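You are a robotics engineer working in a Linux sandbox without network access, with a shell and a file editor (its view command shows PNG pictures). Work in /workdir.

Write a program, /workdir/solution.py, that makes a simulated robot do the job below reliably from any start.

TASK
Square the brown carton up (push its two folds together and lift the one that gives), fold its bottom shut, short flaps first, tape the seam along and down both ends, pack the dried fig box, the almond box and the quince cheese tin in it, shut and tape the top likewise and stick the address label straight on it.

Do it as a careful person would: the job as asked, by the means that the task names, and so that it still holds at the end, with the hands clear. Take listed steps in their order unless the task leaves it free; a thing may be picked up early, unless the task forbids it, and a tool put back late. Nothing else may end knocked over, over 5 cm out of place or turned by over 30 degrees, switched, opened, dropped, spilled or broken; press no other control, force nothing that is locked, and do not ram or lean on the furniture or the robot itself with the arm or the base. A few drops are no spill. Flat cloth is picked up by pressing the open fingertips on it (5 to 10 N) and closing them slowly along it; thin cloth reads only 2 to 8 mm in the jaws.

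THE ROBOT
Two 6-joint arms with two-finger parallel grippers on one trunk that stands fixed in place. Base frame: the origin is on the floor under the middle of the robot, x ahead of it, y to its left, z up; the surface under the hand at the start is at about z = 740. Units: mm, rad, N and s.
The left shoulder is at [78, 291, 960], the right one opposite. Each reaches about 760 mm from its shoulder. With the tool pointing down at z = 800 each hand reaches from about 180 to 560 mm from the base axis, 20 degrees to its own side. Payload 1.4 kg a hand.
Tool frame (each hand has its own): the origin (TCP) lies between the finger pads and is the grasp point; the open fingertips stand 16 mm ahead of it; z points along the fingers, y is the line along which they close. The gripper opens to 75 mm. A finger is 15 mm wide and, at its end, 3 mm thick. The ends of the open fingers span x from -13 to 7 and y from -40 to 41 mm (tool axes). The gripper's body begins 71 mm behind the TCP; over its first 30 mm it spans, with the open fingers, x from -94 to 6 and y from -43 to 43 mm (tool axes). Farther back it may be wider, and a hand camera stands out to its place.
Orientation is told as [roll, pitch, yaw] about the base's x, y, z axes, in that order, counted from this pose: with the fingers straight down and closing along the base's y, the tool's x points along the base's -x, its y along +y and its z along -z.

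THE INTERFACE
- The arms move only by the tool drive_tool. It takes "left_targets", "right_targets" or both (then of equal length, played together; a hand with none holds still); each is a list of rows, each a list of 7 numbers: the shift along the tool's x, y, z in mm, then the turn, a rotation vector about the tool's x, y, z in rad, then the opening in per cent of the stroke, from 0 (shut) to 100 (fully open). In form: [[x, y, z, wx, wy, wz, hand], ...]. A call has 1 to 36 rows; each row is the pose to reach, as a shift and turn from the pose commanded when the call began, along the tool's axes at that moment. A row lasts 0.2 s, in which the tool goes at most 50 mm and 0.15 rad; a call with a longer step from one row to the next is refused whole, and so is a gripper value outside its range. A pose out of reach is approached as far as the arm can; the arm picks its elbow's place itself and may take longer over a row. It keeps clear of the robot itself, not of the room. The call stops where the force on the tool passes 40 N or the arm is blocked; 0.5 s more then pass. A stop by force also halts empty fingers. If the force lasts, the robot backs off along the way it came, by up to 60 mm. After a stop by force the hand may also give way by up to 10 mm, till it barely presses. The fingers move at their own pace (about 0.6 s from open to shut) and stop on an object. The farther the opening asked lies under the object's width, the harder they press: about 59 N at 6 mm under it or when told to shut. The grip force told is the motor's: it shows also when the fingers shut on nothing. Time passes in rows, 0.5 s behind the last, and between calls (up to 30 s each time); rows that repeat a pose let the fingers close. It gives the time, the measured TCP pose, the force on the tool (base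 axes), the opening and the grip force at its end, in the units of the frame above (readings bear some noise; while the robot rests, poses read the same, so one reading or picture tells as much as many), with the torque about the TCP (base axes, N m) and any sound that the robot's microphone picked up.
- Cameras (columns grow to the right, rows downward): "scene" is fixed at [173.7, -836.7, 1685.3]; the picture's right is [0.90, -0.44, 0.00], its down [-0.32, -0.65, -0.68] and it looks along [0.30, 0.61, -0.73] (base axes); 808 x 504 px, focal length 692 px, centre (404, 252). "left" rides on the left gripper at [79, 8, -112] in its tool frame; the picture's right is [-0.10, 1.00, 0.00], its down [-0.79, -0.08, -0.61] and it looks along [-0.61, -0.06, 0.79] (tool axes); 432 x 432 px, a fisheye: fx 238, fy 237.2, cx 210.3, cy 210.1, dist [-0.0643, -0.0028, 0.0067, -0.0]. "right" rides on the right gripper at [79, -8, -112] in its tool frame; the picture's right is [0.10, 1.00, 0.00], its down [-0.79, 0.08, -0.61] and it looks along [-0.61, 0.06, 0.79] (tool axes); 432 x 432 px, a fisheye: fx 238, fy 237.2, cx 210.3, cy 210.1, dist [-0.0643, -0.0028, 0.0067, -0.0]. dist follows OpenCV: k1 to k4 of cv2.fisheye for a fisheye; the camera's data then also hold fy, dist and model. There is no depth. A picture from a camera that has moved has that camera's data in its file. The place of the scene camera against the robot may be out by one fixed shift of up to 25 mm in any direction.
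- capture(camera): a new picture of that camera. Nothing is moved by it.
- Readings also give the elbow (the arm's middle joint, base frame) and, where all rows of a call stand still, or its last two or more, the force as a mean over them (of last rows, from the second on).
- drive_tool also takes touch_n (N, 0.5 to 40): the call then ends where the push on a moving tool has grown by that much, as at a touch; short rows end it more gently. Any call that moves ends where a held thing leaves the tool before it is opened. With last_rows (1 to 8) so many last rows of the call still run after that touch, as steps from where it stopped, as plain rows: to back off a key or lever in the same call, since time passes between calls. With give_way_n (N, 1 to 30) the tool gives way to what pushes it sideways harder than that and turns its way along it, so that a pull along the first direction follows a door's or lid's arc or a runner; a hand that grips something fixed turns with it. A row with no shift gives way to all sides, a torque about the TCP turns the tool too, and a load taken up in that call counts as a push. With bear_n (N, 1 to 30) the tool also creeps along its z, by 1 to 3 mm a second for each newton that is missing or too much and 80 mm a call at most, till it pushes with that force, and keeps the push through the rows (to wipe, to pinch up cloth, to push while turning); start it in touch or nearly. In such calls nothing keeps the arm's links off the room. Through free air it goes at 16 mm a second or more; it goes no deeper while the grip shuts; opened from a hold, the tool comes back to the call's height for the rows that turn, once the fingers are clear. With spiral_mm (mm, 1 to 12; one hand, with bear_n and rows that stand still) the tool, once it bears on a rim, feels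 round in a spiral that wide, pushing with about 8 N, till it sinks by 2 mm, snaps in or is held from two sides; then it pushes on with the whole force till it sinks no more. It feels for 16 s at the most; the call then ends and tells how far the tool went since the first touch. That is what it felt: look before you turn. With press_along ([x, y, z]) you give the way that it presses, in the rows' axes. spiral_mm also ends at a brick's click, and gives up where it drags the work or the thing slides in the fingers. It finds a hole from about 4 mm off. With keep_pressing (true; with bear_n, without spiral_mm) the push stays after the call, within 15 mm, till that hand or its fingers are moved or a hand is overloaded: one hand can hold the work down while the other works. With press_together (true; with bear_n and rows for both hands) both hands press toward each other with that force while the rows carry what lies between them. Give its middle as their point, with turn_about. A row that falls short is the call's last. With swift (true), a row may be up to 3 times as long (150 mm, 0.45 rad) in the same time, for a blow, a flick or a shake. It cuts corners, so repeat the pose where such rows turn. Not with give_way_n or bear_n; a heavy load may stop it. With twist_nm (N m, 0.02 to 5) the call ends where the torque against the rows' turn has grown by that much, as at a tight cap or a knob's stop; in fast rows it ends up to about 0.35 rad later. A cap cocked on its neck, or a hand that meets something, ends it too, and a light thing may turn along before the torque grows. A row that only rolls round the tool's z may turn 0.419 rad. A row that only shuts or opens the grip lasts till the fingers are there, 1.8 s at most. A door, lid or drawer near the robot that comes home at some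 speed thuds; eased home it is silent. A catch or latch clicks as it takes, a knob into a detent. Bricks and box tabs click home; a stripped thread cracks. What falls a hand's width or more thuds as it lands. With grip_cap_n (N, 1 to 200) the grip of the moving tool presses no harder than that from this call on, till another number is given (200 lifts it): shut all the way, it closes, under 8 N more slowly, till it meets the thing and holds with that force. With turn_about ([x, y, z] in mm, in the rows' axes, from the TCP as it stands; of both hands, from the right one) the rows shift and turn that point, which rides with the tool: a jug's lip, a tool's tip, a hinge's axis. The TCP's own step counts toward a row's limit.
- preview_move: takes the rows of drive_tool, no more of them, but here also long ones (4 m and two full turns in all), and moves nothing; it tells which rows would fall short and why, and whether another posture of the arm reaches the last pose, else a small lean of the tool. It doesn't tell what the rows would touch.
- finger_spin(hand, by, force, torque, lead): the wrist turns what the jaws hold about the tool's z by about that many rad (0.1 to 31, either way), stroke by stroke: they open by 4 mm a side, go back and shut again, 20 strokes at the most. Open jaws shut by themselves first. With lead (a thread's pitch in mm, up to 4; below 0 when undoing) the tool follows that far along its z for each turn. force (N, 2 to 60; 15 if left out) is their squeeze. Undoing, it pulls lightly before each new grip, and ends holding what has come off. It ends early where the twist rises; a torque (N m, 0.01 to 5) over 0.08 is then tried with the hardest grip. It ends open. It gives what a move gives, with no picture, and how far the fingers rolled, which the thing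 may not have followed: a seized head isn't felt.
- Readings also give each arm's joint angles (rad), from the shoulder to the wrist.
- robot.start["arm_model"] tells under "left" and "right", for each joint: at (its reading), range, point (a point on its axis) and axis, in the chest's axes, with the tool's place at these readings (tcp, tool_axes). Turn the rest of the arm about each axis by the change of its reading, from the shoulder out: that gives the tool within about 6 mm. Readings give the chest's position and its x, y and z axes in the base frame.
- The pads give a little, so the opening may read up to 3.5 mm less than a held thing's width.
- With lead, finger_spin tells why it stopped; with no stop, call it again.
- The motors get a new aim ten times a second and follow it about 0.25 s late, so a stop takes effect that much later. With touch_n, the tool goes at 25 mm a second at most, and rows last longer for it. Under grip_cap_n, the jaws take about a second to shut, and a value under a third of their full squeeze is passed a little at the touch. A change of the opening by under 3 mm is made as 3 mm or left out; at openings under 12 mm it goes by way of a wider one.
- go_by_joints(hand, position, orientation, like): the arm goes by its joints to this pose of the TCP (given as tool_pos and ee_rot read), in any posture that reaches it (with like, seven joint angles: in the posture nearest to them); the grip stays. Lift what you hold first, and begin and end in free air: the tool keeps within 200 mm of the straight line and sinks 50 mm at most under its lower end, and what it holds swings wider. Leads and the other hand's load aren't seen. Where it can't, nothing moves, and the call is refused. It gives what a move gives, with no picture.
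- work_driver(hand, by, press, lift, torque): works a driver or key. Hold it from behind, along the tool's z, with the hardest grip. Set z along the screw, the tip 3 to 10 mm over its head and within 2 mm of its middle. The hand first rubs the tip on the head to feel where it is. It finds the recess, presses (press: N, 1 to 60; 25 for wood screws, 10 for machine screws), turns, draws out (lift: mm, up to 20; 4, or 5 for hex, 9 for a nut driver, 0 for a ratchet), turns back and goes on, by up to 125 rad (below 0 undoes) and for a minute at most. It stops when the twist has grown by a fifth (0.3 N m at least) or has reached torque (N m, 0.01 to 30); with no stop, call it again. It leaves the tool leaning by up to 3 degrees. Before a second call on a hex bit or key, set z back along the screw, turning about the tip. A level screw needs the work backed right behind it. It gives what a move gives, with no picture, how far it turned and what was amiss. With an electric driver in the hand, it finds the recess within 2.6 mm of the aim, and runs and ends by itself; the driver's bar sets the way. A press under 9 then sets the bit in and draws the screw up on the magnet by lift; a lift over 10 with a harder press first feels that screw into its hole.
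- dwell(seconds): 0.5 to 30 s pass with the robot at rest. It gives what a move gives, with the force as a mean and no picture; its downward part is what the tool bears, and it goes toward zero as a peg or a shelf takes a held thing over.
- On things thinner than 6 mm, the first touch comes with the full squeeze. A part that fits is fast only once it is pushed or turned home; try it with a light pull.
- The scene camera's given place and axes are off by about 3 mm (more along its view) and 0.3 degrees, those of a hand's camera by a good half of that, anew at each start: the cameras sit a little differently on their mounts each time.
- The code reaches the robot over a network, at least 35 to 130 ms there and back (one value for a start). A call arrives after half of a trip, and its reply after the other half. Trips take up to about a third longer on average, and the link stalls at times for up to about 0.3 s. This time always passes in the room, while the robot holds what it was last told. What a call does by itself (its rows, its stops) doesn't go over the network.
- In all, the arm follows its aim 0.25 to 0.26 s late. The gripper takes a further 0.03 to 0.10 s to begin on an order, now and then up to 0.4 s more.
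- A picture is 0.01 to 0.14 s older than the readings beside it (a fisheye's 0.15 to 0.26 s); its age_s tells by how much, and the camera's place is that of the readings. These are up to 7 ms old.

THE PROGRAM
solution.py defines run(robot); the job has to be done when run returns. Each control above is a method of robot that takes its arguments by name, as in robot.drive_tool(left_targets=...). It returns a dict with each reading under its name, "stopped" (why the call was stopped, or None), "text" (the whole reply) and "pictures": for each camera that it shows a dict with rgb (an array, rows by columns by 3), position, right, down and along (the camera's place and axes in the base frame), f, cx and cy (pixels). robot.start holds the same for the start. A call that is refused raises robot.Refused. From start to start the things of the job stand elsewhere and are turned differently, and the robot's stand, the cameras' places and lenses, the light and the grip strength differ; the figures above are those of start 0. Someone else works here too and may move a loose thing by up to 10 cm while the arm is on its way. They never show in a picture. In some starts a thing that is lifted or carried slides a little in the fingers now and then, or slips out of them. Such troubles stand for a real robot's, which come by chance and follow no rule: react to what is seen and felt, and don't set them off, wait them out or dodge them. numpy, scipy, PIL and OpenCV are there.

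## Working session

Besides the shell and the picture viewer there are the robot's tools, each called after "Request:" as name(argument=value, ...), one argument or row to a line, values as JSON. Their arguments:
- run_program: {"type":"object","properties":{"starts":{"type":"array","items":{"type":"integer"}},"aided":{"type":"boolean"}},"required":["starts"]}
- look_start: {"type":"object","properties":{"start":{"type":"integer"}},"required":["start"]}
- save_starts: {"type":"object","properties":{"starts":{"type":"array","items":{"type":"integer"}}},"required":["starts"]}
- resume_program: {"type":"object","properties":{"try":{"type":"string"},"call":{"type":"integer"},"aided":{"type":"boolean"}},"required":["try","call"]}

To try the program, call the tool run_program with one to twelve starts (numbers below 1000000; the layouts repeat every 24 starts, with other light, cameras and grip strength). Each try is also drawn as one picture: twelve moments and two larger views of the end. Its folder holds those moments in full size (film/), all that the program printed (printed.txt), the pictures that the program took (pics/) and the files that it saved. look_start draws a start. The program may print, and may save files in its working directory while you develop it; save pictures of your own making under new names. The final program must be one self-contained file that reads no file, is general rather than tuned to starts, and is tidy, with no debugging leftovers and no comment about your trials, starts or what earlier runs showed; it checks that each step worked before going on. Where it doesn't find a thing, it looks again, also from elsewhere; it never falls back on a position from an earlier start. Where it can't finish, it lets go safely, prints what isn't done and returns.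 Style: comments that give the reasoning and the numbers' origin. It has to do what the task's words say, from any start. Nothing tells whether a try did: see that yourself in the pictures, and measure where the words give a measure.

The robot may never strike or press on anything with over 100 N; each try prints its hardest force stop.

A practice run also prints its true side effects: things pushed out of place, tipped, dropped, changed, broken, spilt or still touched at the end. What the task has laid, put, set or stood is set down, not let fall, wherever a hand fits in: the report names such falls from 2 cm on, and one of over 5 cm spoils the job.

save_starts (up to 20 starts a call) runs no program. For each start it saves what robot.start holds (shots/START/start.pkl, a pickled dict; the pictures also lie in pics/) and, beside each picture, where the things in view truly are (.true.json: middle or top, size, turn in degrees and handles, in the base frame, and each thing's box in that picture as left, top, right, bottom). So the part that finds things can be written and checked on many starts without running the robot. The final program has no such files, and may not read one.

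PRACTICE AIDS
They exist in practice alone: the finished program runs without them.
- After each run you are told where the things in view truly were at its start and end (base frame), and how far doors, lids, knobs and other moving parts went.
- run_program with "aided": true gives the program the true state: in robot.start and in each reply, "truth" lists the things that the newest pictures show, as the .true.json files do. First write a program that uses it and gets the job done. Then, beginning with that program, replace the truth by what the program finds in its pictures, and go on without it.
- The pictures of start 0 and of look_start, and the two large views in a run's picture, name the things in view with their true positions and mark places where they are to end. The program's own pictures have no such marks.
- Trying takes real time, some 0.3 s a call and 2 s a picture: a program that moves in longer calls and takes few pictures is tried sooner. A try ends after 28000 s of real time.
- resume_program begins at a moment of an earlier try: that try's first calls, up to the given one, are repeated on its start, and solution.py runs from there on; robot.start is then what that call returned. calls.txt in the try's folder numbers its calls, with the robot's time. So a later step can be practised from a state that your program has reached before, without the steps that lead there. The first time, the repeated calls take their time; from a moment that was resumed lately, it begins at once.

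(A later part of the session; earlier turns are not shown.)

```bash
cd /workdir; cat src/h_flaps.py src/j_turn.py src/k_pack.py
```

```text
# ---------------------------------------------------------------- folding the flaps

TIP_END = vec(-2, 0, 16)      # middle of the shut fingertips' end face


def spring_back(angle):
    """Where a flap comes to rest after it was bent this far (measured from 50 to 155 degrees)."""
    return max(0.62 * (angle - 10 * DEG), 0)


def flap_hold(c, wall, side, angle=0.0, lean=52 * DEG, off=40, radius=55):
    """A grip on an open flap, 20 mm deep, from a hand that leans along it: upright, it would be out of reach."""
    _, along, out, _ = c.wall(wall)
    edge = c.R[:, 2] * np.cos(angle) - out * np.sin(angle)
    return to(c.on_flap(wall, angle, radius, -BOARD / 2) + along * side * off,
              axes(-edge * np.cos(lean) - along * side * np.sin(lean), along * side))


def grip_flap(rig, hand, way):
    rig.move(hand, way, speed=10)
    rig.move(hand, to(gap=0), hold=4)
    rig.arm[hand].width = BOARD
    rig.check_grip(hand, 'flap')


def leave_flap(rig, hand):
    rig.arm[hand].empty()
    rig.move(hand, to(gap=20), hold=2)
    rig.move(hand, backed(rig.arm[hand].aim, 60), speed=14, hold=1)


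@persistent
def shift_open(rig, place, within=12):
    """Moves the standing carton by one of its long flaps, unless it is within so many mm of the place."""
    def ways(wall, side, lean):
        c, (xy, yaw) = rig.carton, place
        path = [flap_hold(c.moved(c.p[:2] + (xy - c.p[:2]) * t, c.yaw + wrap(yaw - c.yaw) * t), wall, side,
                          c.flaps[UP, wall], lean) for t in np.linspace(0, 1, 5)]
        return [backed(path[0], 60, 45), *path, backed(path[-1], 60)]

    if stands_at(rig.carton, place, within):
        return
    options = lambda hand: [(abs(lean - 52) / 100 + abs(rig.carton.flaps[UP, wall]) / 2, wall, SIDE[hand], lean * DEG)
                            for wall, lean in product(('far', 'near'), (40, 52, 64))]
    plans = {h: rig.choose(h, options(h), ways, list(rig.things.values()), 45, other=False) for h in HANDS}
    hand = max(HANDS, key=lambda h: plans[h][0])
    how = plans[hand][1]
    rig.rest(OTHER[hand])
    rig.arm[hand].spot = NOTHING
    rig.come(hand, ways(*how)[0])
    confirm(rig, hand)
    path = ways(*how)[1:-1]
    grip_flap(rig, hand, path[0])
    # Lifted by 5 mm the wall hardly rubs, and the carton keeps its shape; the soft wrist's lag is then made up for.
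    rig.move(hand, *[to(p + 5 * Z, R) for p, R, *_ in path], speed=12, turn=0.08, hold=1)
    rig.carton = rig.carton.moved(*place)
    rig.move(hand, to(path[-1][0] - rig.miss(hand) * (1, 1, 0)), speed=6, hold=1)
    leave_flap(rig, hand)
    if not stands_at(look(rig, hand), place, 20):
        raise Retry('the carton does not go to its place')


def crease(rig, hand, wall):
    """Folds a flap inward with the fingertips on its edge.

    A push on its face would slide the empty carton away. Pressing down on the edge folds it with a force that the
    table takes, and adds the friction for the 1.2 N inward that get it started.
    """
    long = wall in ('near', 'far')

    def way(angle, lean, pitch, camera, off, lift=0.0, down=0.0, inward=0.0):
        _, along, out, _ = rig.carton.wall(wall)
        lean = min(lean + angle / 5, max(lean, 20 * DEG))
        R = rot(out * pitch) @ axes(-Z * np.cos(lean) - out * np.sin(lean), camera * out)
        return tip_at(rig.carton.on_flap(wall, angle, FLAP) + along * off + lift * Z, R, TIP_END, 0, -down * Z - inward * out)

    # The tips' end face holds best on the edge when the hand leans outward a little.
    first = rig.carton.flaps[UP, wall]
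    options = [(abs(lean - 14) / 120 + abs(pitch) / 150 + abs(off) / 1500, lean * DEG, pitch * DEG, camera, off)
               for lean, pitch, camera, off in product(range(-26, 27, 5), range(-24, 25, 6), (1, -1),
                                                       (0, -35, 35, -70, 70) if long else (0, -25, 25))]
    # Forces measured on a long flap; a short one needs 0.8 of them.
    down = lambda a: (1.0 if long else 0.8) * np.interp(a / DEG, [0, 35, 60, 90], [9, 9, 7.5, 4.5])
    inward = lambda a: np.interp(a / DEG, [0, 15, 60, 90], [0, 1.2, 0.5, 0])
    rest = spring_back(SQUARE)
    plan = lambda *o: ([way(first, *o, lift=12), way(rest, *o, lift=22)]
                       + [way(a, *o, down=down(a)) for a in np.linspace(first, SQUARE, 4)])
    giving = [(UP, w) for w in WALLS if w == wall or rig.carton.flaps[UP, w] > 30 * DEG]
    rig.rest(OTHER[hand])
    rig.arm[hand].spot = TIP_END
    how = rig.choose(hand, options, plan, rig.room(giving), 0)[1]
    rig.come(hand, way(first, *how, lift=12))
    first = confirm(rig, hand).flaps[UP, wall]
    rig.touched.add(wall)
    rig.move(hand, way(first, *how, lift=8), way(first, *how, lift=4), speed=5, hold=1)
    rig.settle(hand)
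    rig.move(hand, way(first, *how, lift=0))
    arc = np.linspace(first, SQUARE, max(int((SQUARE - first) / (7 * DEG)), 6) + 2)
    for part in np.split(arc, (1, 3, 5, 7)):
        rig.move(hand, *[way(a, *how, down=down(a), inward=inward(a)) for a in part], speed=6, hold=1)
        # Too low, the tips have missed the edge; too high, the flap is stuck and they drag the carton along.
        if abs(rig.miss(hand)[2]) > 13:
            raise Retry(f'the {wall} flap does not fold')
    rig.move(hand, way(80 * DEG, *how, down=2), way((SQUARE + rest) / 2, *how, lift=3), way(rest, *how, lift=8),
             way(rest, *how, lift=22), speed=10, hold=1)
    rig.carton = rig.carton.bent(wall, rest)
    look(rig, hand)


def overbend(rig, hand, wall):
    """Bends a creased short flap on to 150 degrees, so that it comes to rest level and the long ones pass over it.

    One finger pushes it down while the other stands outside the wall; shutting them then leaves the carton in place.
    """
    def way(height, inside, gap, lean, off, down=0.0):
        middle, along, out, _ = rig.carton.wall(wall)
        R = axes(-Z * np.cos(lean) + along * np.sin(lean), -along)
        return tip_at(middle + Z * (CREASE[wall] + height) + along * off - out * (inside - gap / 2), R, TIP, gap, -down * Z)

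    options = [(abs(lean - 4) / 100, lean * DEG, off) for lean, off in product(range(0, 21, 4), range(-40, -9, 5))]
    plan = lambda *o: [way(62, 38, 52, *o), way(-35, 38, 52, *o, 3)]
    rig.rest(OTHER[hand])
    rig.arm[hand].spot = TIP
    how = rig.choose(hand, options, plan, rig.room([(UP, wall), wall]), 52, room=10)[1]
    rig.come(hand, way(62, 38, 52, *how))
    # The push sets in where the finger meets the flap.
    meets = 38 / np.tan(np.clip(confirm(rig, hand).flaps[UP, wall], 35 * DEG, SQUARE))
    rig.touched.add(wall)
    rig.move(hand, way(meets + 5, 38, 52, *how), way(meets - 12, 38, 52, *how, 5), way(-15, 38, 52, *how, 5.5),
             way(-35, 38, 42, *how, 3), speed=7, hold=1)
    rig.move(hand, *[way(-35, gap - 2, gap, *how, 2) for gap in np.linspace(42, 20, 5)[1:]], hold=3)
    rig.wait(20)              # held for so long, the crease springs back by some 10 degrees less
    rig.move(hand, way(-33, 28, 34, *how, 2), way(-20, 34, 44, *how, 1), way(25, 34, 44, *how), speed=10, hold=1)
    rig.carton = rig.carton.bent(wall, SQUARE)
    look(rig, hand)


@persistent
def fold_short(rig, wall, place):
    """Each hand folds the short flap on its own side."""
    shift_open(rig, place, 15)
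    if rig.carton.flaps[UP, wall] < 41 * DEG:
        crease(rig, wall, wall)
    if 41 * DEG < rig.carton.flaps[UP, wall] < 82 * DEG:
        overbend(rig, wall, wall)
    if rig.carton.flaps[UP, wall] < 82 * DEG:
        raise Retry(f'the {wall} flap does not stay down')
    rig.carton = rig.carton.bent(wall, min(rig.carton.flaps[UP, wall], 95 * DEG))       # it creeps back to that


def bend_long(rig, wall):
    """Bends a long flap down in a grip at its end. The push downward keeps the light carton from tipping."""
    def way(angle, side, lean, off, last, down=0.0):
        p, R, *_ = flap_hold(rig.carton, wall, side, angle, lean, off, 60)
        return to(p, R, None, -down * Z)

    first = rig.carton.flaps[UP, wall]
    plan = lambda *o: ([backed(way(first, *o), 55), backed(way(spring_back(o[-1]), *o), 60)]
                       + [way(a, *o, 8) for a in np.linspace(first, o[-1], 5)])
    options = lambda hand: [((85 - last) / 40 + abs(lean - 60) / 200, SIDE[hand], lean * DEG, off, last * DEG)
                            for lean, off, last in product(range(45, 81, 5), (70, 85), range(65, 86, 5))]
    boxes = rig.room([(UP, w) for w in (wall, 'left', 'right')])
    for hand in HANDS:
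        rig.arm[hand].spot = NOTHING
    plans = {h: rig.choose(h, options(h), plan, boxes, 10, room=3, other=False) for h in HANDS}
    hand = max(HANDS, key=lambda h: plans[h][0] + plans[h][1][-1])
    how = plans[hand][1]
    rig.rest(OTHER[hand])
    rig.come(hand, backed(way(first, *how), 55, 40))
    first = confirm(rig, hand).flaps[UP, wall]
    rig.touched.add(wall)
    grip_flap(rig, hand, way(first, *how))
    rig.move(hand, *[way(a, *how, 8) for a in np.linspace(first, how[-1], 10)], speed=8, turn=0.06, hold=1)
    rig.wait(15)
    rest = spring_back(how[-1])
    rig.move(hand, *[way(a, *how, down) for a, down in zip(np.linspace(how[-1], rest, 4), (6, 4, 2, 0))], speed=8)
    rig.carton = rig.carton.bent(wall, rest)
    leave_flap(rig, hand)
    look(rig, hand)


@persistent
def fold_long(rig, wall, place):
    """Creases a long flap so that it rests leaning inward. Behind the far one no fingertip reaches its edge."""
    if wall == 'near':
        shift_open(rig, place, 30)
        crease(rig, 'right', wall)
    else:
        shift_open(rig, place, 8)       # this grip and the taping after it are at the ends of the wrists' ranges
        bend_long(rig, wall)
    if rig.carton.flaps[UP, wall] < (40 if wall == 'near' else 30) * DEG:
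        raise Retry(f'the {wall} flap does not stay folded')


def seam(c):
    """Middle of the lid, and as rows the directions along the seam (leftward), across it (to the robot), and up."""
    along = level(c.yaw + np.pi / 2)
    return c.p + Z * LID, np.array([along, np.cross(Z, along), Z])


def hold_shut(rig):
    """The open left hand comes down on both long flaps and stays, leaning away from where the tape begins."""
    spot = vec(6, 0, 16)

    def way(at, lean, twist, height, gap=None, down=0.0, share=0.0):
        """share: 1 is midway between the flaps' edges as they stand, 0 on the seam."""
        c, (middle, (along, across, _)) = rig.carton, seam(rig.carton)
        off = share * FLAP / 2 * (np.sin(c.flaps[UP, 'far']) - np.sin(c.flaps[UP, 'near']))
        R = Rz(twist) @ axes(-Z * np.cos(lean) - along * np.sin(lean), along)
        return tip_at(middle + along * at + across * off + Z * height, R, spot, gap, -down * Z)

    options = [(abs(at - 50) / 200 + abs(lean - 30) / 40 + twist / 60, at, lean * DEG, twist * DEG)
               for at, lean, twist in product((35, 50, 65, 80), (26, 30, 33, 36), (0, 8, 16, 24))]
    rig.arm['left'].spot = spot
    how = rig.choose('left', options, lambda *o: [way(*o, 70), way(*o, 0, down=14)], list(rig.things.values()), 72, other=False)[1]
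    rig.come('left', way(*how, 70, 72, share=1))
    c = confirm(rig, 'left')
    rig.touched.add('lid')
    if min(c.flaps[UP, 'near'], c.flaps[UP, 'far']) < 70 * DEG:
        rig.move('left', way(*how, 62, share=1), way(*how, 46, share=1), speed=8)
        rig.move('left', way(*how, 34, down=6, share=0.5), way(*how, 20, 60, 11), way(*how, 8, 40, 13), speed=4)
    else:
        rig.move('left', way(*how, 25, 40), way(*how, 2), speed=8)
    rig.move('left', way(*how, 0, down=14), speed=4, hold=2)
    if abs(rig.miss('left')[2] + 4) > 9:      # the reading runs 0.3 mm a newton ahead of the tips
        raise Retry('the long flaps do not go down')
    rig.carton = rig.carton.bent('near', SQUARE).bent('far', SQUARE)


# ---------------------------------------------------------------- turning the carton over

def tumble(rig):
    """Tips the carton a quarter turn away from the robot, pinched between the fingertips on its short walls.

    The pinched spot lies on the line from the lower far edge through the centre of gravity, so that the carton hangs
    by it with this edge down. The edge slides while the carton is raised and lowered, and sticks while it goes over
    the top; the hands roll along with it.
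    """
    force, rise, fall = 5.5, -10 * DEG, 26 * DEG

    def pinched():
        """The spot, and its distance and angle from that edge. The shut flaps put the weight 11 mm off the middle."""
        c = rig.carton
        forward, corners = level(c.yaw), np.vstack([box.corners() for box in c.boxes()])
        edge = c.p + forward * ((corners - c.p) @ forward).max() + Z * (TABLE - c.p[2])
        arm = 1.42 * (c.place(0, 0, -11) - edge)
        return edge + arm, norm(arm), np.arctan2(arm @ forward, arm[2])

    def state(y, turned):
        """The middle between the fingertips and the carton's yaw when it has turned this far."""
        (centre, radius, first), start = pinched(), rig.carton.yaw
        share = min(turned / (rise - first), 1)
        swing = radius * (np.sin(np.clip(first + turned, rise, fall)) - np.sin(rise))
        p = centre + (vec(400, y, 0) - centre) * share + X * swing
        return vec(p[0], p[1], TABLE + radius * np.cos(first + turned)), start * (1 - share)

    def way(hand, how, turned, off=0.0, push=0.0, bear=0.0):
        y, lean, roll = how
        p, turn = state(y, turned)
        out = level(turn + np.pi / 2) * SIDE[hand]
        # The tips only grip on an upright face while the fingers point less than 17 degrees downward.
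        R = axes(level(turn) * np.sin(lean) - out * np.cos(lean) - Z * 0.17, -Z) @ Rz(SIDE[hand] * (roll - turned))
        return tip_at(p + out * (END + 2 + off), R, TIP_END, 0, Z * bear - out * push)

    def best(hand, y):
        rig.arm[hand].spot = TIP_END
        options = [(lean / 200 + abs(roll - 45) / 400, (y, lean * DEG, roll * DEG))
                   for lean, roll in product(range(0, 46, 5), range(0, 91, 15))]
        plan = lambda o: [way(hand, o, a, 0, force) for a in angles[::2]] + [way(hand, o, a, 30) for a in angles[::12]]
        return rig.choose(hand, options, plan, list(rig.things.values()), 0, room=15, other=False)

    # It goes over the top straight ahead of the robot, or as much to the right as keeps the left hand off the feeder.
    angles = np.linspace(0, SQUARE, 13)
    y = max((-15, -40, -65), key=lambda y: min(best(hand, y)[0] for hand in HANDS) + y / 500)
    how = {hand: best(hand, y)[1][0] for hand in HANDS}
    both = lambda angles, *a: {h: [way(h, how[h], angle, *a) for angle in angles] for h in HANDS}
    for hand in HANDS:
        rig.come(hand, way(hand, how[hand], 0, 30))
    confirm(rig, 'right')
    rig.go(**both([0], 8), speed=10)
    rig.go(**both([0], -2), speed=3)
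    rig.go(**both([0], -3, force), hold=1)
    for part, bear in zip(np.split(angles[1:], 4), (1.0, 0.3, 0.0, 0.5)):
        rig.go(**both(part, -3, force, bear), speed=9, turn=0.07, hold=1)
    rig.go(**both([SQUARE], -3, force, -0.5), hold=1)
    rig.go(**both([SQUARE], 0))
    rig.go(**both([SQUARE], 30), speed=8, hold=1)
    c, turn = rig.carton, Ry(SQUARE) @ Rz(-rig.carton.yaw)
    rig.carton = c.but(p=state(y, SQUARE)[0] + turn @ (c.p - pinched()[0]), R=turn @ c.R)
    look(rig, 'right')


@persistent
def turn_over(rig):
    """Stands the carton on its taped end."""
    for _ in range(4):
        if rig.carton.R[2, 2] > -0.7:
            tumble(rig)
    c = rig.carton
    if c.R[2, 2] > -0.7:
        raise GiveUp('the carton does not turn over')
    rig.carton = standing(c.p[:2], c.yaw, True).but(skew=np.pi - c.skew)


# ---------------------------------------------------------------- the goods

# Where each is set down: across and along the carton, and the hand's tilt, which keeps it off the far wall. The tin
# stays 50 mm from the end, under the short flap's sweep. For the near ones the hand just fits in, with its outer
# finger at the near wall and the wrist's motor at the far flap's edge.
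PLACES = {'fig': (37, -18, 20 * DEG), 'almond': (-20, -46, 2.5 * DEG), 'tin': (-20, 29, 2.5 * DEG)}
# Hand and camera are 203 mm long and only fit in, with 9 mm to spare, when leaning and this far off the middle.
PITCH, OFF_MIDDLE = 18 * DEG, 31


def packing_grip(name):
    return grip_on(GOODS[name], PITCH, 0 if name == 'tin' else OFF_MIDDLE + PLACES[name][1] * SIDE[OWNER[name]])


@persistent
def pack(rig, name, place):
    """Sets one of the goods on the carton's floor, with the carton at this place."""
    hand, size, (across, along, tilt) = OWNER[name], GOODS[name], PLACES[name]
    arm, grip = rig.arm[hand], packing_grip(name)

    def way(height, gap=None):
        c = rig.carton
        # Above the rim, where the arm is at its longest, the hand leans toward the robot.
        R = c.R @ Ry(-np.interp(height, [45, 130], [tilt, 8 * DEG])) @ Rz(-SIDE[hand] * SQUARE)
        low = size[1] / 2 * abs(np.sin(tilt)) + size[2] / 2 * np.cos(tilt)
        p = c.place(np.interp(height, [45, 130], [across, 5]), along, 2 * BOARD - LID + low + height)
        return to(p + R @ arm.grip[0], R @ arm.grip[1], gap)

    if not stands_at(rig.carton, place, 20):
        put_back(rig, hand)
        shift_open(rig, place)
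    if not arm.holding:
        set_aside(rig, name, rig.carton.boxes())
        rig.things[name], = rig.choose(hand, [(0, t) for t in both_ends(rig.things[name])], lambda t: down_to(t, grip),
                                       rig.room([name]), OPEN, other=False)[1]
        take(rig, hand, name, grip)
    rig.come(hand, way(200))
    measure_grip(rig, hand)
    confirm(rig, hand)
    rig.move(hand, way(175), way(130), way(85), speed=12)
    rig.move(hand, way(45), speed=8, hold=1)
    rig.settle(hand)
    rig.check_grip(hand, name)
    rig.move(hand, way(4 if across > 0 else 7), speed=7, hold=1)
    way_out = [way(45), way(130), way(175)]
    arm.empty()
    rig.move(hand, to(gap=size[1] + 7), hold=3)
    del rig.things[name]
    rig.move(hand, *way_out, speed=12, hold=1)
    look(rig, hand)
```

```bash
cd /workdir; cat src/l_label.py; cat dev/b.sh; cat dev/guard2.py; sed -n 140,185p src/b_rig.py | head -30; ls; ls dev
```

```text
# ---------------------------------------------------------------- the label

LABEL_PINCH = vec(-40, 0, 0)      # in its frame: 17 mm into the 23 mm that stand out over the feeder
LAYING_DIP = 14 * DEG             # with its own droop, the label's far end then comes down first


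def on_label(pose, dip, swing, camera, back=0.0, above=0.0, gap=None):
    """The fingers lie over and under the label's near end; pose is its middle and the way to its far end."""
    z = Rz(pose[1] + swing) @ vec(np.cos(dip), 0, -np.sin(dip))
    return tip_at(pose[0] + Rz(pose[1]) @ LABEL_PINCH - level(pose[1] + swing) * back + Z * above,
                  axes(z, camera * np.cross(Z, z)), TIP, gap)


def label_place(c):
    """On the far flap, as the leaflet shows, with its long side along the seam and 8 mm from the edge."""
    middle, (along, across, _) = seam(c)
    return middle - across * 31, heading(-along)


def laying(pose, height, swing, camera):
    """The hand comes down in an arc about the label's far end, 97 mm ahead, which touches from a height of 45 mm on."""
    return on_label(pose, LAYING_DIP, swing, camera, np.sqrt(97 ** 2 - min(height, 45) ** 2) - 97, height)


def dab(c, at, height, gap=None, down=0.0):
    """The right fingertips on the label, this far along it, leaning away from the left hand."""
    along = seam(c)[1][0]
    return tip_at(label_place(c)[0] + along * at + Z * height, axes(-Z + 0.45 * along, along), TIP, gap, -down * Z)


def label_in(picture, p, R, spread):
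    """The label's middle and heading in a picture, if it lies about so."""
    fits = [fit_thing(picture, 'label', p + R @ vec(a, b, 0), R, spread, 6) for a, b in product((0, -12, 12), repeat=2)]
    fit = max(fits, key=lambda fit: fit.score)
    return (fit.pose[0], heading(fit.pose[1][:, 0])) if fit.matched > 20 and fit.share > 0.6 else None


def peel_label(rig):
    """Takes the label by its free end and peels it off the feeder, upward and back."""
    arm = rig.arm['left']
    rig.rest('right')
    aim_camera(rig, 'left', rig.things['label'].p, vec(-0.4, 0, 1), 200)
    label = find(rig, 'left', 'label')
    pose, place = (label.p, label.yaw), label_place(rig.carton)
    options = [(abs(dip - 15) / 100 + abs(swing) / 100, dip * DEG, swing * DEG, camera)
               for dip, swing, camera in product(range(5, 41, 5), range(-30, 31, 10), (1, -1))]
    plan = lambda dip, *o: [on_label(pose, dip, *o, 45), on_label(pose, dip, *o), on_label(pose, dip, *o, 30, 50),
                            laying(place, 80, *o), laying(place, 25, *o)]
    arm.spot = TIP
    how = rig.choose('left', options, plan, rig.room(['label']), 30)[1]
    rig.come('left', on_label(pose, *how, 45, 0, 30))
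    rig.move('left', on_label(pose, *how), speed=8, hold=1)
    rig.move('left', to(gap=0), hold=4)
    arm.holding, arm.grip, arm.width = 'peeled label', how[1:], LABEL[2]
    arm.held = np.array([(0, 0, z, 40) for z in (40, 85)])
    rig.move('left', on_label(pose, *how, 5, 20), speed=5, hold=1)
    rig.move('left', on_label(pose, *how, 30, 50), on_label(pose, *how, 50, 100), speed=8, hold=1)


@persistent
def lay_label(rig):
    """The left hand lays the label down, and lets go once the right has pressed its far half on."""
    arm = rig.arm['left']
    if not arm.holding:
        peel_label(rig)
    how = arm.grip
    rig.come('left', laying(label_place(rig.carton), 80, *how))
    # Seen by the same camera as the carton, the label shows how far to the side and how askew the hand has it.
    aim_camera(rig, 'right', label_place(rig.carton)[0] + Z * 40, Z - 0.7 * seam(rig.carton)[1][0], 240)
    c = confirm(rig, 'right')
    (middle, yaw), across, pointing = label_place(c), seam(c)[1][1], heading(rig.at('left')[1][:, 2]) - how[0]
    hanging = Rz(pointing) @ Ry(LAYING_DIP + 10 * DEG)
    expected = rig.point('left') - hanging @ LABEL_PINCH
    seen = label_in(snap(rig, 'right', True), expected, hanging, (6, 6, 6, 0.1, 0.1, 0.1))
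    if not seen:
        arm.empty()
        raise Retry('the label is not in the hand')
    pose = middle - across * ((seen[0] - expected) @ across), yaw - wrap(seen[1] - pointing)
    rig.move('left', *[laying(pose, height, *how) for height in (65, 50, 38, 26, 14)], speed=6, hold=1)
    arm.held = None
    rig.arm['right'].spot = TIP
    rig.come('right', dab(c, -35, 30, 45))
    rig.move('right', dab(c, -35, 0), dab(c, -35, -2, down=8), speed=6, hold=1)
    arm.empty()
    rig.move('left', to(gap=10), hold=3)
    rig.move('left', on_label(pose, LAYING_DIP, *how, 25, 17), on_label(pose, LAYING_DIP, *how, 45, 50), speed=6, hold=1)
    rig.move('right', dab(c, -35, 0), dab(c, -35, 30), speed=10)


@persistent
def press_label(rig):
    """Presses the label on from its far end to its near end, and checks that it lies straight."""
    c = rig.carton
    rig.rest('left')
    rig.arm['right'].spot = TIP
    rig.come('right', dab(c, -50, 30, 45))
    for at in (-50, -15, 5, 25, 48):
        rig.move('right', dab(c, at, 12), dab(c, at, 0), dab(c, at, -2, down=8), speed=6, hold=1)
        rig.move('right', dab(c, at, 0), dab(c, at, 12), speed=6)
    rig.shift('right', 30 * Z)
    picture = view(rig, 'right', label_place(c)[0], vec(-0.3, -0.6, 1), 240)
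    middle, yaw = label_place(refit(picture, c).carton)
    seen = label_in(picture, middle, Rz(yaw), (8, 8, 1.5, 0.01, 0.01, 0.1))
    if not seen or abs(wrap(seen[1] - yaw)) > 5 * DEG:
        raise GiveUp('the label lies askew' if seen else 'the label is not on the carton')


def stick_label(rig):
    lay_label(rig)
    press_label(rig)
#!/bin/bash
# usage: b.sh exp.py|stage [run mark]
cd /workdir
if [ -f "$1" ]; then cat src/[a-w]*.py dev/dev.py dev/z3.py $1 > solution.py; else (cat src/[a-w]*.py dev/dev.py dev/z3.py; echo "def exp(g): real(g) if '$1'=='real' else stages(g,'$1')") > solution.py; fi
python3 - "$2" "$3" >> solution.py <<'G'
import sys,pickle,glob
st=None;n=0
if sys.argv[1]:
    run=glob.glob(f'/workdir/runs/{sys.argv[1]}' if 'start' in sys.argv[1] else f'/workdir/runs/{sys.argv[1]}*')[0]; d=pickle.load(open(run+'/log.pkl','rb'))
    _,n,st=[m for m in d['marks'] if m[0]==sys.argv[2]][-1]; print('resume',run.split('/')[-1],'call',n,file=sys.stderr)
import os; print(f'ST={st!r}\nN0={n}\nPEEK={os.environ.get("PEEK","").split()}')
G
python3 -c "import ast;ast.parse(open('/workdir/solution.py').read())"
exec(open('dev/guard.py').read().split("if __name__")[0])
def segs(h,q):
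    p,R,pts,turns=chain(h,q); sh,el,fo,wr=pts[1:5]; knee=el+np.cross((fo-el)/FORE,turns[1])*55; t=np.linspace(0,1,25)[:,None]
    return dict(U=sh+(el-sh)*t,S=el+(fo-el)*t,K=knee+(fo-knee)*t,C=el+(knee-el)*t)
def dist(ql,qr):
    a,b=segs('left',ql),segs('right',qr); return {i+j:np.linalg.norm(a[i][:,None]-b[j][None],axis=2).min() for i in a for j in b}
rows=[]; keys=('SS','KK','SK','KS','US','UK','SU','KU','CK','KC')
for name,ev,l,seq,L in cases('07[134]_start*'):
    if l['push'][2]>-5: continue
    S=[seq[-1]] if ev else seq; D=[dist(l['sent'],r['sent']) for r in S]; m={k:min(d[k] for d in D) for k in keys}
    if ev or min(m['SS'],m['KK'])<128: print(name[2:].replace('_start','/').ljust(5),'HIT' if ev else '   ',*[f'{k} {m[k]:.0f}' for k in keys])
            raise Retry(f'the {what} is not in the {hand} hand')

    def grip(self, hand, gap, cap=200):
        self.reply = self.robot.drive_tool(**{hand + '_targets': [[0, 0, 0, 0, 0, 0, gap / OPEN * 100]]},
                                           grip_cap_n=cap)
        self.arm[hand].gap = gap

    def steps(self, ways, speed, turn):
        """Cuts the waypoints of one or both hands into rows that keep in step."""
        rows = {h: [] for h in ways}
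        last = {h: [*self.arm[h].aim, self.arm[h].gap, self.arm[h].push] for h in ways}
        for i in range(max(map(len, ways.values()))):
            goal = {h: [old if new is None else new for new, old in zip(w[min(i, len(w) - 1)], last[h])]
                    for h, w in ways.items()}
            spin = {h: rotvec(last[h][1].T @ goal[h][1]) for h in ways}
            n = max(int(np.ceil(max(norm(goal[h][0] - last[h][0]) / speed, norm(spin[h]) / turn,
                                    norm(goal[h][3] - last[h][3]) / 2, 1) - 1e-6)) for h in ways)
            for h in ways:
                a, b = last[h], goal[h]
                rows[h] += [(a[0] + (b[0] - a[0]) * t, a[1] @ rot(spin[h] * t), b[2], a[3] + (b[3] - a[3]) * t)
                            for t in np.arange(1, n + 1) / n]
            last = goal
        return rows

    def go(self, left=None, right=None, speed=25, turn=0.1, hold=0):
        """Straight moves through the waypoints; speed (mm) and turn (rad) are per row."""
        ways = {h: w for h, w in zip(HANDS, (left, right)) if w is not None}
        rows = self.steps(ways, speed, turn)
        self.play({h: r + r[-1:] * hold for h, r in rows.items()})

dev
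old
pics
runs
shots
solution.py
src
start0
v
B
L
S
b.sh
base.py
cal6.py
calfit.py
calls.py
col.py
common.py
dev.py
dry.py
e1.py
e2.py
e3.py
e4.py
e5.py
e6.py
e7.py
e8.py
ed.py
env.py
errfit.py
fake.py
guard.py
guard2.py
lag.py
lay.py
layouts.py
lb.py
mk.sh
mksurveys.py
ov.py
ovl.py
pick_survey.py
pk.py
pk2.py
places.py
places2.py
r1.py
rig2.py
s1.py
s2.py
s3.py
s4.py
s5.py
s6.py
search_tape.py
sheet.py
shift6
surveys.pkl
t1.py
t2.py
tp.py
v1.py
v2.py
v3.py
v4.py
v5.py
v6.py
v7.py
v8.py
vis.py
x0.py
x1.py
x2.py
x3.py
x4.py
x5.py
x6.py
x7.py
x8.py
y1.py
y2.py
y3.py
y4.py
y5.py
y6.py
y7.py
y8.py
y9.py
z1.py
z2.py
z3.py
z4.py
```

```bash
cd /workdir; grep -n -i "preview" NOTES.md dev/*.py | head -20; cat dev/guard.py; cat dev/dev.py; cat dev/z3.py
```

```text
import sys,pickle,glob,re,numpy as np
ns={}; exec(''.join(open(f).read() for f in sorted(glob.glob('/workdir/src/[a-w]*.py'))),ns); globals().update(ns)
np.set_printoptions(precision=1,suppress=True,linewidth=200)
nf=2*len(FINGER); names=np.array(['finger']*nf+['plate']*12+['hmotor']*4+['rod']*4+['cam']+['wmotor','wmid']+['fore']*6+['upper']*5)
def pairs(ql,qr,k=2):
    (a,ra),(b,rb)=arm_balls('left',ql,0),arm_balls('right',qr,22); D=np.linalg.norm(a[:,None]-b[None],axis=2)-ra[:,None]-rb[None]; out={}
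    for i,j in zip(*np.unravel_index(np.argsort(D,None)[:600],D.shape)): out.setdefault(f"{names[i]}{i-np.argmax(names==names[i])}" [:7 if names[i] in('fore','upper') else len(names[i])]+'/'+f"{names[j]}{j-np.argmax(names==names[j])}"[:7 if names[j] in('fore','upper') else len(names[j])],round(D[i,j]))
    return list(out.items())[:k]
def cases(pat):
  for run in sorted(glob.glob(f'runs/{pat}')):
    d=pickle.load(open(run+'/log.pkl','rb')); L={e['n']:e for e in d['log']}; P=d.get('plays',[]); last={}; on=False; seq=[]
    for p in P+[None]:
        if p and 'hold_beside' in p['who']: on=True; last[p['h']]=p; n0=p['n']; seq=[]; continue
        if on and (p is None or p['h']=='left'):
            on=False; ev=[n for n in range(n0,(p['n'] if p else n0+3)) if n in L and any('meet the other' in str(v) for v in L[n]['r'].values())]
            yield run.split('/')[1],ev,last['left'],(seq or [last['right']]),L
        if p:
            last[p['h']]=p
            if on: seq.append(p)
if __name__=='__main__':
  for name,ev,l,seq,L in cases(sys.argv[1]):
    S=[seq[-1]] if ev else seq
    c=min((pairs(l['sent'],r['sent']) for r in S),key=lambda x:x[0][1]); m=min((pairs(l['read'],r['read'],1) for r in S),key=lambda x:x[0][1]); x=min((pairs(l['read'],r['sent'],1) for r in S),key=lambda x:x[0][1])
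    print(name[2:].replace('_start','/'),'HIT' if ev else '   ','cmd',*[f'{a} {b}' for a,b in c],'| read',*m[0],'| Lread-Rcmd',*x[0])


# ================= dev only
import pickle, contextlib, time as _time
CAL6={'left': {'off': [0.003, 0.01336, -0.00106, 0.05125, 0.0129, -0.01617], 'base': [13.87, 1.57, 0.2], 'eye': [-0.78425, 0.1867, -1.87198, -0.00441, -0.00619, 0.00025]}, 'right': {'off': [0.01306, 0.00241, -0.00057, -0.0752, 0.02708, 0.02859], 'base': [-16.36, -1.68, 5.19], 'eye': [-0.72112, 0.49226, 0.93442, -0.00329, -0.0062, 0.00042]}}
KNOWN={'arm_model','stopped','text','time','chest position','chest axes','pictures','truth','taken','stops so far'}
LOG=dict(log=[],pics=[],marks=[])
def things(t):
    if isinstance(t,dict): t=t.get('things',t)
    return {x['name']:x for x in t or []}
OCREASE={'front':55.5,'back':55.5,'left':52.,'right':52.}; OWALLS=('front','left','back','right'); OEND={'bottom':-1,'top':1}
class OldCarton:
    """Frame: x from the bottom to the top, y along the front wall toward the left wall, z from front to back.

    The origin is where the middle will be once it is square, fixed to the front wall.
    """

    def __init__(self, p, R, skew=np.pi / 2, flaps=None):
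        self.p, self.R, self.skew = p, R, skew
        self.flaps = dict(flaps or {(e, w): 0.0 for e in OEND for w in OWALLS})

    def copy(self, **change):
        twin = OldCarton(self.p, self.R, self.skew, self.flaps)
        twin.__dict__.update(change)
        return twin

    def place(self, x, y, z):
        return self.p + self.R @ vec(x, y, z)

    def wall(self, name):
        """Middle, direction along it, outward normal and length of a wall, in the base frame."""
        rise = vec(0, -np.cos(self.skew), np.sin(self.skew))
        a, b = vec(0, LONG / 2, -SHORT / 2), vec(0, -LONG / 2, -SHORT / 2)
        start, end = {'front': (b, a), 'left': (a, a + rise * SHORT), 'back': (a + rise * SHORT, b + rise * SHORT),
                      'right': (b + rise * SHORT, b)}[name]
        along = unit(end - start)
        out = np.cross(along, X)
        return self.p + self.R @ ((start + end + out * BOARD) / 2), self.R @ along, self.R @ out, norm(end - start)

    def hinge(self, end, name):
        """Middle of a flap's crease, the flap's direction when open, and the wall's outward normal."""
        middle, _, out, _ = self.wall(name)
        up = self.R[:, 0] * OEND[end]
        return middle + up * OCREASE[name], up, out

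    def on_flap(self, end, name, angle, radius, lift=0.0):
        """A point at this radius from the crease, `lift` off the flap's outer face, with the flap at this angle."""
        crease, up, out = self.hinge(end, name)
        c, s = np.cos(angle), np.sin(angle)
        return crease + (up * c - out * s) * radius + (out * c + up * s) * (lift + BOARD / 2)

    def panels(self):
        """The twelve boards as boxes: first axis away from the carton's middle, second along the wall."""
        boxes = {}
        for name in OWALLS:
            middle, along, out, length = self.wall(name)
            boxes[name] = Box(middle, np.column_stack([self.R[:, 0], along, out]), (2 * OCREASE[name], length, BOARD))
            for end in OEND:
                crease, up, _ = self.hinge(end, name)
                c, s = np.cos(self.flaps[end, name]), np.sin(self.flaps[end, name])
                R = np.column_stack([up * c - out * s, along, out * c + up * s])
                boxes[end, name] = Box(crease + R[:, 0] * FLAP / 2, R, (FLAP, length - 6, BOARD))
        return boxes

    def boxes(self):
        return list(self.panels().values())

def old_carton(T):
    c=OldCarton(np.zeros(3),np.eye(3)); c.known=set()
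    for w in ('right','left','back'):
        t=T.get(f'brown carton {w} wall')
        if t: c.skew=(180-t['now'] if w=='back' else t['now'])*DEG
    A=[];B=[]
    for e in OEND:
        for w in OWALLS:
            t=T.get(f'brown carton {w} {e} flap')
            if t:
                c.known.add((e,w)); c.flaps[e,w]=t['now']*DEG; A+=[c.hinge(e,w)[0],c.panels()[e,w].centre]; B+=[t['pivot'],t['centre']]
    for w in OWALLS[1:]:
        t=T.get(f'brown carton {w} wall')
        if t: A.append(c.wall(w)[0]); B.append(t['centre'])
    if len(A)<4: return None
    A=np.array(A);B=np.array(B,float); r,_=Rotation.align_vectors(B-B.mean(0),A-A.mean(0)); c.R=r.as_matrix(); c.p=B.mean(0)-c.R@A.mean(0)
    return c
def true_carton(T,like=None):
    "new-frame carton; labelled as near to `like` as can be"
    o=old_carton(T or {})
    if o is None: return None
    L=like.R if like else (np.eye(3) if abs(o.R[2,0])>.7 else Ry(-np.pi/2))
    Rs=[np.column_stack([np.cross(o.R[:,1]*sy,o.R[:,0]*sz),o.R[:,1]*sy,o.R[:,0]*sz]) for sy in(1,-1) for sz in(1,-1)]
    R=max(Rs,key=lambda R:np.trace(L.T@R)); f,b=o.wall('front')[0],o.wall('back')[0]; d=R.T@(b-f); d*=np.sign(d[0])
    c=Carton((f+b)/2,R,np.arctan2(d[0]-BOARD,-d[1]),like.flaps if like else None); c.known=set()
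    for w in WALLS:
        ow=min(OWALLS,key=lambda k:norm(o.wall(k)[0]-c.wall(w)[0]))
        for e in (UP,LOW):
            oe='top' if (o.R[:,0]@R[:,2])*e>0 else 'bottom'
            if (oe,ow) in o.known: c.flaps[e,w]=o.flaps[oe,ow]; c.known.add((e,w))
    known=c.known; del c.known; true_carton.known=known
    return c
def tell(c,known=None,low=True):
    if c is None: return '-'
    f=lambda e:' '.join(f"{w[0]}{c.flaps[e,w]/DEG:.0f}" if known is None or (e,w) in known else w[0]+'?' for w in WALLS)
    tilt=np.arccos(np.clip(c.R[2,2],-1,1))/DEG
    return f"c={np.round(c.p).astype(int)} yaw {c.yaw/DEG:.1f} skew {c.skew/DEG:.0f}"+(f" tilt {tilt:.0f}" if tilt>1.5 else '')+f" UP {f(UP)}"+(f" LOW {f(LOW)}" if low else '')
def brief(t,like=None):
    c=true_carton(things(t),like); return tell(c,true_carton.known if c else None)
NAMES={'fig':'dried fig box','almond':'almond box','tin':'quince cheese tin','label':'address label','gun':'red tape gun','leaflet':'leaflet'}
def gun_truth(T):
    t=T['red tape gun']; R=Rz(t['yaw']*DEG); return vec(*t['centre'])+R@vec(36.5,10.5,0),R
def truepose(T,n):
    t=T.get(NAMES[n])
    if not t: return None
    if n=='gun': p,R=gun_truth(T); return p,heading(R[:,0])
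    a=t['yaw']*DEG+(SQUARE if n in('label','leaflet') else 0); p=vec(*t['centre'])
    if n=='leaflet': p=p-level(a)*96.5; p[2]=741
    return p,a
class Spy:
    """wraps the robot: logs every call"""
    def __init__(s,robot): s.robot=robot; s.start=robot.start; s.Refused=robot.Refused; s.n=0; s.truth={}; s.t=0
    def __getattr__(s,name):
        def call(**kw):
            r=getattr(s.robot,name)(**kw); s.n+=1; s.t=r.get('time',s.t)
            LOG['log'].append(dict(name=name,n=s.n,r={k:v for k,v in r.items() if k not in('pictures','truth','text')},kw={k:v for k,v in kw.items() if 'targets' not in k}))
            for k in r:
                if (k not in KNOWN and not k.startswith(('left','right','stopped'))) or 'short' in k or 'out of reach' in k:
                    if r[k] not in('rip','rip, rip'): print(f'   >> #{s.n} t={s.t:.0f}',k,':',str(r[k])[:160])
            if r.get('stopped'): print(f'   STOP #{s.n}',r['stopped'][:110])
            if name=='capture': s.truth=things(r.get('truth'))
            return r
        return call
G=dict(gauge=np.zeros(3),depth=0,rig=None,quiet=False)
def show(g,h,tag=''):
    p,R=g.at(h); a=g.arm[h]; c,Q=a.aim; s=a.spot
    print(f"   {tag:8s} {h[0]} spot {np.round(p+R@s)} err {np.round(p+R@s-c-Q@s,1)} {np.round(rotvec(R@Q.T)/DEG,1)} w {g.opening(h)}")
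def keep(g,name,more=None):
    st=pickle.dumps(dict(arm={h:g.arm[h].__dict__ for h in HANDS},c=g.carton and g.carton.__dict__,table=g.table.__dict__,
        things={k:(b.p,b.yaw) if isinstance(b,Thing) else b.__dict__ for k,b in g.things.items()},more=more,gauge=G['gauge'],extra={k:getattr(g,k) for k in getattr(g,'KEEP',())}))
    LOG['marks'].append((name,g.robot.n,st)); print(f'== mark {name} call {g.robot.n} t={g.reply["time"]:.0f} cpu {_time.process_time():.0f}')
def _box(d): return Box(d['centre'],d['R'],d['half']*2)
def restore(robot,st):
    if not st: G['rig']=Rig(robot); return G['rig']
    g=Rig.__new__(Rig); g.touched=set(); g.homes={}; g.robot,g.reply,g.rng,g.arm=robot,robot.start,np.random.default_rng(0),{h:Arm(h) for h in HANDS}
    for h in HANDS: g.arm[h].__dict__.update(st['arm'][h])
    g.carton=Carton(**st['c']); g.table=_box(st['table']); g.more=st['more']; G['gauge']=st['gauge']; g.__dict__.update(st['extra'])
    g.things={k:_box(v) if isinstance(v,dict) else Thing(k,*v) for k,v in st['things'].items()}; G['rig']=g
    return g
def _fmt(a):
    if isinstance(a,Thing): return f'{a.name}@{np.round(a.p[:2]).astype(int)}{a.yaw/DEG:.0f}'
    if isinstance(a,Carton): return f'carton@{np.round(a.p[:2]).astype(int)}'
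    if isinstance(a,(list,tuple)): return '('+' '.join(map(_fmt,a))+')' if len(a)<7 else '..'
    if isinstance(a,np.ndarray): return str(np.round(a).astype(int)) if a.ndim==1 else 'R'
    if isinstance(a,float): return f'{a/DEG:.0f}d' if abs(a)<3.3 else f'{a:.0f}'
    return str(a) if isinstance(a,(str,int,np.integer)) else '.'
def hooks():
    N=globals()
    def patch(name,make): N[name]=make(N[name])
    def traced(f):
        @wraps(f)
        def w(g,*a,**k):
            print(f"{'  '*G['depth']}{f.__name__} {' '.join(map(_fmt,a))} t={g.robot.t:.0f} #{g.robot.n}"); G['depth']+=1
            try: return f(g,*a,**k)
            finally: G['depth']-=1
        return w
    for n in TRACED:
        if n in N: patch(n,traced)
    def _snap(f):
        def w(g,h,*a):
            p=f(g,h,*a); A=g.arm[h]
            LOG['pics'].append(dict(n=g.robot.n,cam=h,data={k:v for k,v in p.data.items() if k!='rgb'},arm=pickle.loads(pickle.dumps(A.__dict__)),reading=p.reading,free=np.packbits(p.free),
                truth=list(g.robot.truth.values()),prior=g.carton and dict(g.carton.__dict__),at={k:g.at(k) for k in HANDS},things={k:(b.p,b.yaw) for k,b in g.things.items() if isinstance(b,Thing)})); return p
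        return w
    def _in(f):
        def w(p,c,*a):
            fit=f(p,c,*a); g=G['rig']; t=true_carton(g.robot.truth,fit.carton if fit else c); kn=true_carton.known if t else None
            txt=f'     [#{g.robot.n} {p.hand[0]}] '+(f'{tell(fit.carton,None,False)} m{fit.matched:.0f} s{fit.share:.2f}' if fit else 'NO FIT')
            if t and fit:
                k=fit.carton; txt+=f" | err {np.round(k.p-t.p-G['gauge']).astype(int)} {np.round(rotvec(k.R@t.R.T)/DEG,1)} sk{(k.skew-t.skew)/DEG:.0f} "+' '.join(f'{(k.flaps[UP,w]-t.flaps[UP,w])/DEG:.0f}' if (UP,w) in kn else '?' for w in WALLS)
            elif t: txt+=' | true '+tell(t,kn)
            print(txt); return fit
        return w
    def _look(f):
        def w(g,h):
            T=set(g.touched)-{"lid"}; k=f(g,h); t=true_carton(g.robot.truth,k)
            if T and t: print('      =>',' '.join(f"{x} {k.flaps[UP,x]/DEG:.0f} (true {t.flaps[UP,x]/DEG:.0f})" for x in T))
            return k
        return w
    def _label(f):
        def w(p,P,R,*a):
            r=f(p,P,R,*a); g=G['rig']; t=g.robot.truth.get('address label'); tc=true_carton(g.robot.truth,g.carton)
            print(f'     [#{g.robot.n}] label',r and (np.round(r[0]-P,1),round((r[1]-heading(R[:,0]))/DEG,1)),'true',t and tc and (np.round(seam(tc)[1]@(vec(*t['centre'])-seam(tc)[0]),1),round(wrap((t['yaw']+90)*DEG-label_place(tc)[1],np.pi)/DEG,1))); return r
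        return w
    if not DRY: patch('label_in',_label)
    def _locate(f):
        def w(P,n,*a):
            r=f(P,n,*a); g=G['rig']; t=truepose(g.robot.truth,n)
            if len(P)==1 or not r: print(f'     [#{g.robot.n}]',_fmt(r) if r else n+' NONE',*(['err',np.round(r.p-t[0]-G['gauge'],1),round(wrap(r.yaw-t[1],np.pi)/DEG*(n!='tin'),1)] if r and t else []))
            return r
        return w
    def _survey(f):
        @wraps(f)
        def w(g):
            f(g); T={}
            for p in LOG['pics']: T.update(things(p['truth']))
            t=true_carton(T,g.carton)
            if t: G['gauge']=(g.carton.p-t.p)*vec(1,1,0)
            print('   gauge',np.round(G['gauge']),'carton',_fmt(g.carton),round(g.carton.yaw/DEG),'table x>%.0f y %.0f..%.0f'%(g.table.centre[0]-g.table.half[0],g.table.centre[1]-g.table.half[1],g.table.centre[1]+g.table.half[1]),' '.join(map(_fmt,g.things.values())))
        return w
    def _choose(f):
        def w(g,h,*a,**k):
            r=f(g,h,*a,**k)
            if r[0]<.95 or not G['quiet']: print(f"{'  '*G['depth']} choose {h[0]} {r[0]:.2f} {_fmt(r[1])}")
            return r
        return w
    def _recover(f):
        def w(g):
            import sys; print('  !!RETRY',str(sys.exc_info()[1])[:120]); f(g)
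        return w
    if not DRY: patch('snap',_snap); patch('carton_in',_in); patch('carton_near',_in); patch('locate',_locate); patch('look',_look); patch('survey',_survey)
    def _go(f):
        def w(g,*a,**k):
            import sys
            f(g,*a,**k); fr=sys._getframe(1)
            while fr.f_code.co_name in('move','shift','roll','grip_flap','leave_flap','w'): fr=fr.f_back
            if fr.f_code.co_name in PEEK and not DRY:
                g.robot.capture(camera='scene'); t=true_carton(g.robot.truth,g.carton); s=''
                for h in HANDS:
                    if k.get(h) is not None:
                        s+=f' {h[0]} miss {np.round(g.miss(h),1)} {np.round(rotvec(g.at(h)[1]@g.arm[h].aim[1].T)/DEG).astype(int)} w{g.opening(h):.0f}'
                        if t: s+=f" rel {np.round(Rz(-t.yaw)@(g.point(h,g.arm[h].spot)-G['gauge']-t.p),1)}"
                print(f'      .{fr.f_lineno} #{g.robot.n}',tell(t,true_carton.known if t else None,False),'|'+s)
        return w
    Rig.go=_go(Rig.go)
    def _play(f):
        def w(g,rows):
            import sys
            f(g,rows); fr=sys._getframe(1); who=[]
            while fr and len(who)<5: who.append(fr.f_code.co_name); fr=fr.f_back
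            for h in rows:
                a=g.arm[h]; LOG.setdefault('plays',[]).append(dict(n=g.robot.n,h=h,who=who,sent=ik(h,*a.sent)[0],read=ik(h,*g.read(h))[0],sense=a.sense.copy(),trim=a.trim.copy(),push=a.push.copy(),load=a.load,miss=g.miss(h),width=a.width))
        return w
    Rig.play=_play(Rig.play)
    patch('recover',_recover); Rig.choose=_choose(Rig.choose)
TRACED='survey park_gun set_aside take put drag taped square stand_up shift_open crease overbend bend_long hold_shut hold_beside tape lay_tape tumble pack lay_label press_label return_gun search'.split()
DRY=False
REAL=run
def run(robot):
    np.set_printoptions(suppress=True,precision=2,linewidth=200); cv2.setNumThreads(1)
    spy=Spy(robot); spy.n=N0; hooks()
    with open('log.txt','w') as f, contextlib.redirect_stdout(f):
        try: exp(restore(spy,pickle.loads(ST) if ST else None))
        except Exception:
            import traceback; print(''.join(traceback.format_exc().splitlines(True)[-7:]))
        finally: print(f'END t={spy.t:.0f} calls {spy.n} cpu {_time.process_time():.0f}'); pickle.dump(LOG,open('log.pkl','wb'))
NAMES_=['survey','open','bfold','btape','over','fig','almond','packed','tfold','ttape','label']
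def stages(g,last):
    more=getattr(g,'more',None) or dict(stage='survey' if g.carton else None)
    if more.get('homes'): g.homes={k:Thing(k,*v) for k,v in more['homes'].items()}
    todo=list(zip(NAMES_,STEPS))+[('done',('',return_gun))]; names=[n for n,_ in todo]
    for n,(_,f,*a) in todo[names.index(more['stage'])+1 if more['stage'] else 0:names.index(last)+1]:
        globals()[f.__name__ if f.__name__!='w' else ''](g,*a); keep(g,n,dict(stage=n,homes={k:(t.p,t.yaw) for k,t in g.homes.items()}))
    if last=='done': clear_hands(g)
def real(g):
    N=globals(); at=N['attempt']; K=N['Rig']; cnt=iter(NAMES_+['done','x','y','z'])
    def w(g,f,*a):
        r=at(g,N[f.__name__],*a)
        if r: keep(g,n:=next(cnt),dict(stage=n,homes={k:(t.p,t.yaw) for k,t in g.homes.items()}))
        return r
    N['attempt']=w; K.__new__=lambda *a:g; K.__init__=lambda *a:None; REAL(g.robot)
```

```bash
cd /workdir; export OMP_NUM_THREADS=1; python3 dev/guard2.py 2>&1 | tail -40; dev/S 074
```

```text
1/0       SS 123 KK 126 SK 101 KS 151 US 137 UK 129 SU 190 KU 200 CK 136 KC 162
1/14      SS 125 KK 118 SK 98 KS 148 US 140 UK 133 SU 166 KU 174 CK 142 KC 136
1/9       SS 125 KK 119 SK 97 KS 148 US 131 UK 125 SU 166 KU 174 CK 138 KC 139
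3/9       SS 124 KK 115 SK 98 KS 141 US 135 UK 133 SU 168 KU 172 CK 160 KC 139
3/9       SS 120 KK 123 SK 101 KS 144 US 138 UK 127 SU 181 KU 189 CK 132 KC 150
4/0       SS 124 KK 124 SK 100 KS 149 US 137 UK 130 SU 180 KU 188 CK 136 KC 150
4/0       SS 124 KK 123 SK 102 KS 145 US 158 UK 144 SU 181 KU 189 CK 146 KC 149
4/1       SS 126 KK 124 SK 101 KS 152 US 139 UK 132 SU 181 KU 190 CK 140 KC 152
4/1   HIT SS 120 KK 113 SK 90 KS 145 US 148 UK 121 SU 159 KU 167 CK 121 KC 132
4/3       SS 118 KK 116 SK 92 KS 144 US 140 UK 129 SU 172 KU 180 CK 131 KC 143
4/3       SS 122 KK 120 SK 99 KS 144 US 161 UK 140 SU 178 KU 185 CK 141 KC 147
4/4       SS 118 KK 114 SK 95 KS 139 US 142 UK 137 SU 169 KU 174 CK 148 KC 138
4/4       SS 120 KK 119 SK 98 KS 141 US 149 UK 136 SU 173 KU 180 CK 143 KC 142
4/5       SS 118 KK 114 SK 92 KS 142 US 149 UK 138 SU 169 KU 177 CK 140 KC 138
4/5       SS 129 KK 124 SK 103 KS 151 US 164 UK 143 SU 176 KU 185 CK 143 KC 145
4/6       SS 109 KK 110 SK 88 KS 133 US 145 UK 138 SU 180 KU 187 CK 141 KC 151
4/6   HIT SS 122 KK 118 SK 94 KS 148 US 150 UK 125 SU 167 KU 175 CK 125 KC 140
4/6   HIT SS 115 KK 115 SK 90 KS 141 US 144 UK 123 SU 174 KU 180 CK 123 KC 149
4/7   HIT SS 108 KK 118 SK 94 KS 135 US 128 UK 126 SU 212 KU 216 CK 134 KC 195
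4/7       SS 128 KK 122 SK 99 KS 152 US 135 UK 129 SU 168 KU 177 CK 143 KC 145
4/7       SS 112 KK 116 SK 97 KS 132 US 150 UK 143 SU 189 KU 192 CK 150 KC 157
0 x t=1743 calls 776 cpu 89 tapes 2  [ 6.9, -33.8, 0.3] , 0.0  
    crease left#544: left flap does not fold
1 tfold t=1624 calls 680 cpu 180 tapes 2  
    crease left#183: left flap does not fold 
    hold_beside#673: right hand out of reach, approached as far a 
    hold_beside#668: row 1 (row 1: arm would meet other arm; short by 
    STOPPED: THE RIGHT ARM FINDS NO FREE WAY. 
    STOPPED: THE RIGHT ARM FINDS NO FREE WAY. 
    STOPPED: THE RIGHT ARM FINDS NO FREE WAY. 
    STOPPED: THE RIGHT ARM FINDS NO FREE WAY. 
    NOT DONE: TAPE THE TOP; STICK THE LABEL ON; PUT THE TAPE GUN BACK; CLE
2 btape t=257 calls 145 cpu 18 tapes 0  
    take almond#65: almond is not in left hand 
    take almond#79: almond is not in left hand 
    take almond#92: almond is not in left hand 
    take almond#106: almond is not in left hand 
    take almond#119: almond is not in left hand 
    STOPPED: THE ALMOND IS NOT IN THE LEFT HAND. 
    NOT DONE: SQUARE THE CARTON UP; FOLD ITS BOTTOM SHUT; TAPE THE BOTTOM;
3 x t=1800 calls 795 cpu 94 tapes 2  [ 6.9, -31.9, 0.3] , -0.9 
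4 x t=1714 calls 749 cpu 87 tapes 2  [ 0.3, -30.7, 0.3] , -0.9 
5 x t=1836 calls 808 cpu 89 tapes 2  [ 4.5, -30.7, 0.4] , -0.8  
    search#55: gun keeps being moved 
    take fig#446: fig keeps being moved 
    put#456: row 4 (left hand): held thing left tool
6 tfold t=1695 calls 704 cpu 171 tapes 3  
    hold_beside#640: right hand out of reach, approached as far a 
    hold_beside#634: row 1 (row 1: arm would meet other arm; short by 
    hold_beside#688: right hand out of reach, approached as far a 
    hold_beside#682: row 1 (row 1: arm would meet other arm; short by 
    STOPPED: THE CARTON WAS NOT FOUND AGAIN. 
    STOPPED: THE RIGHT ARM FINDS NO FREE WAY. 
    STOPPED: THE RIGHT ARM FINDS NO FREE WAY. 
    STOPPED: THE RIGHT ARM FINDS NO FREE WAY. 
    NOT DONE: TAPE THE TOP; STICK THE LABEL ON; PUT THE TAPE GUN BACK; CLE
7 x t=1862 calls 789 cpu 90 tapes 3  [ 4.3, -35.2, 0.3] , 0.6  
    square#107: carton does not stay square 
    hold_beside#329: right hand out of reach, approached as far a 
    hold_beside#324: row 2 (row 2: arm would meet other arm; short by 
    hold_beside#332: left hand out of reach, approached as far as 
    hold_beside#333: right hand out of reach, approached as far a
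```

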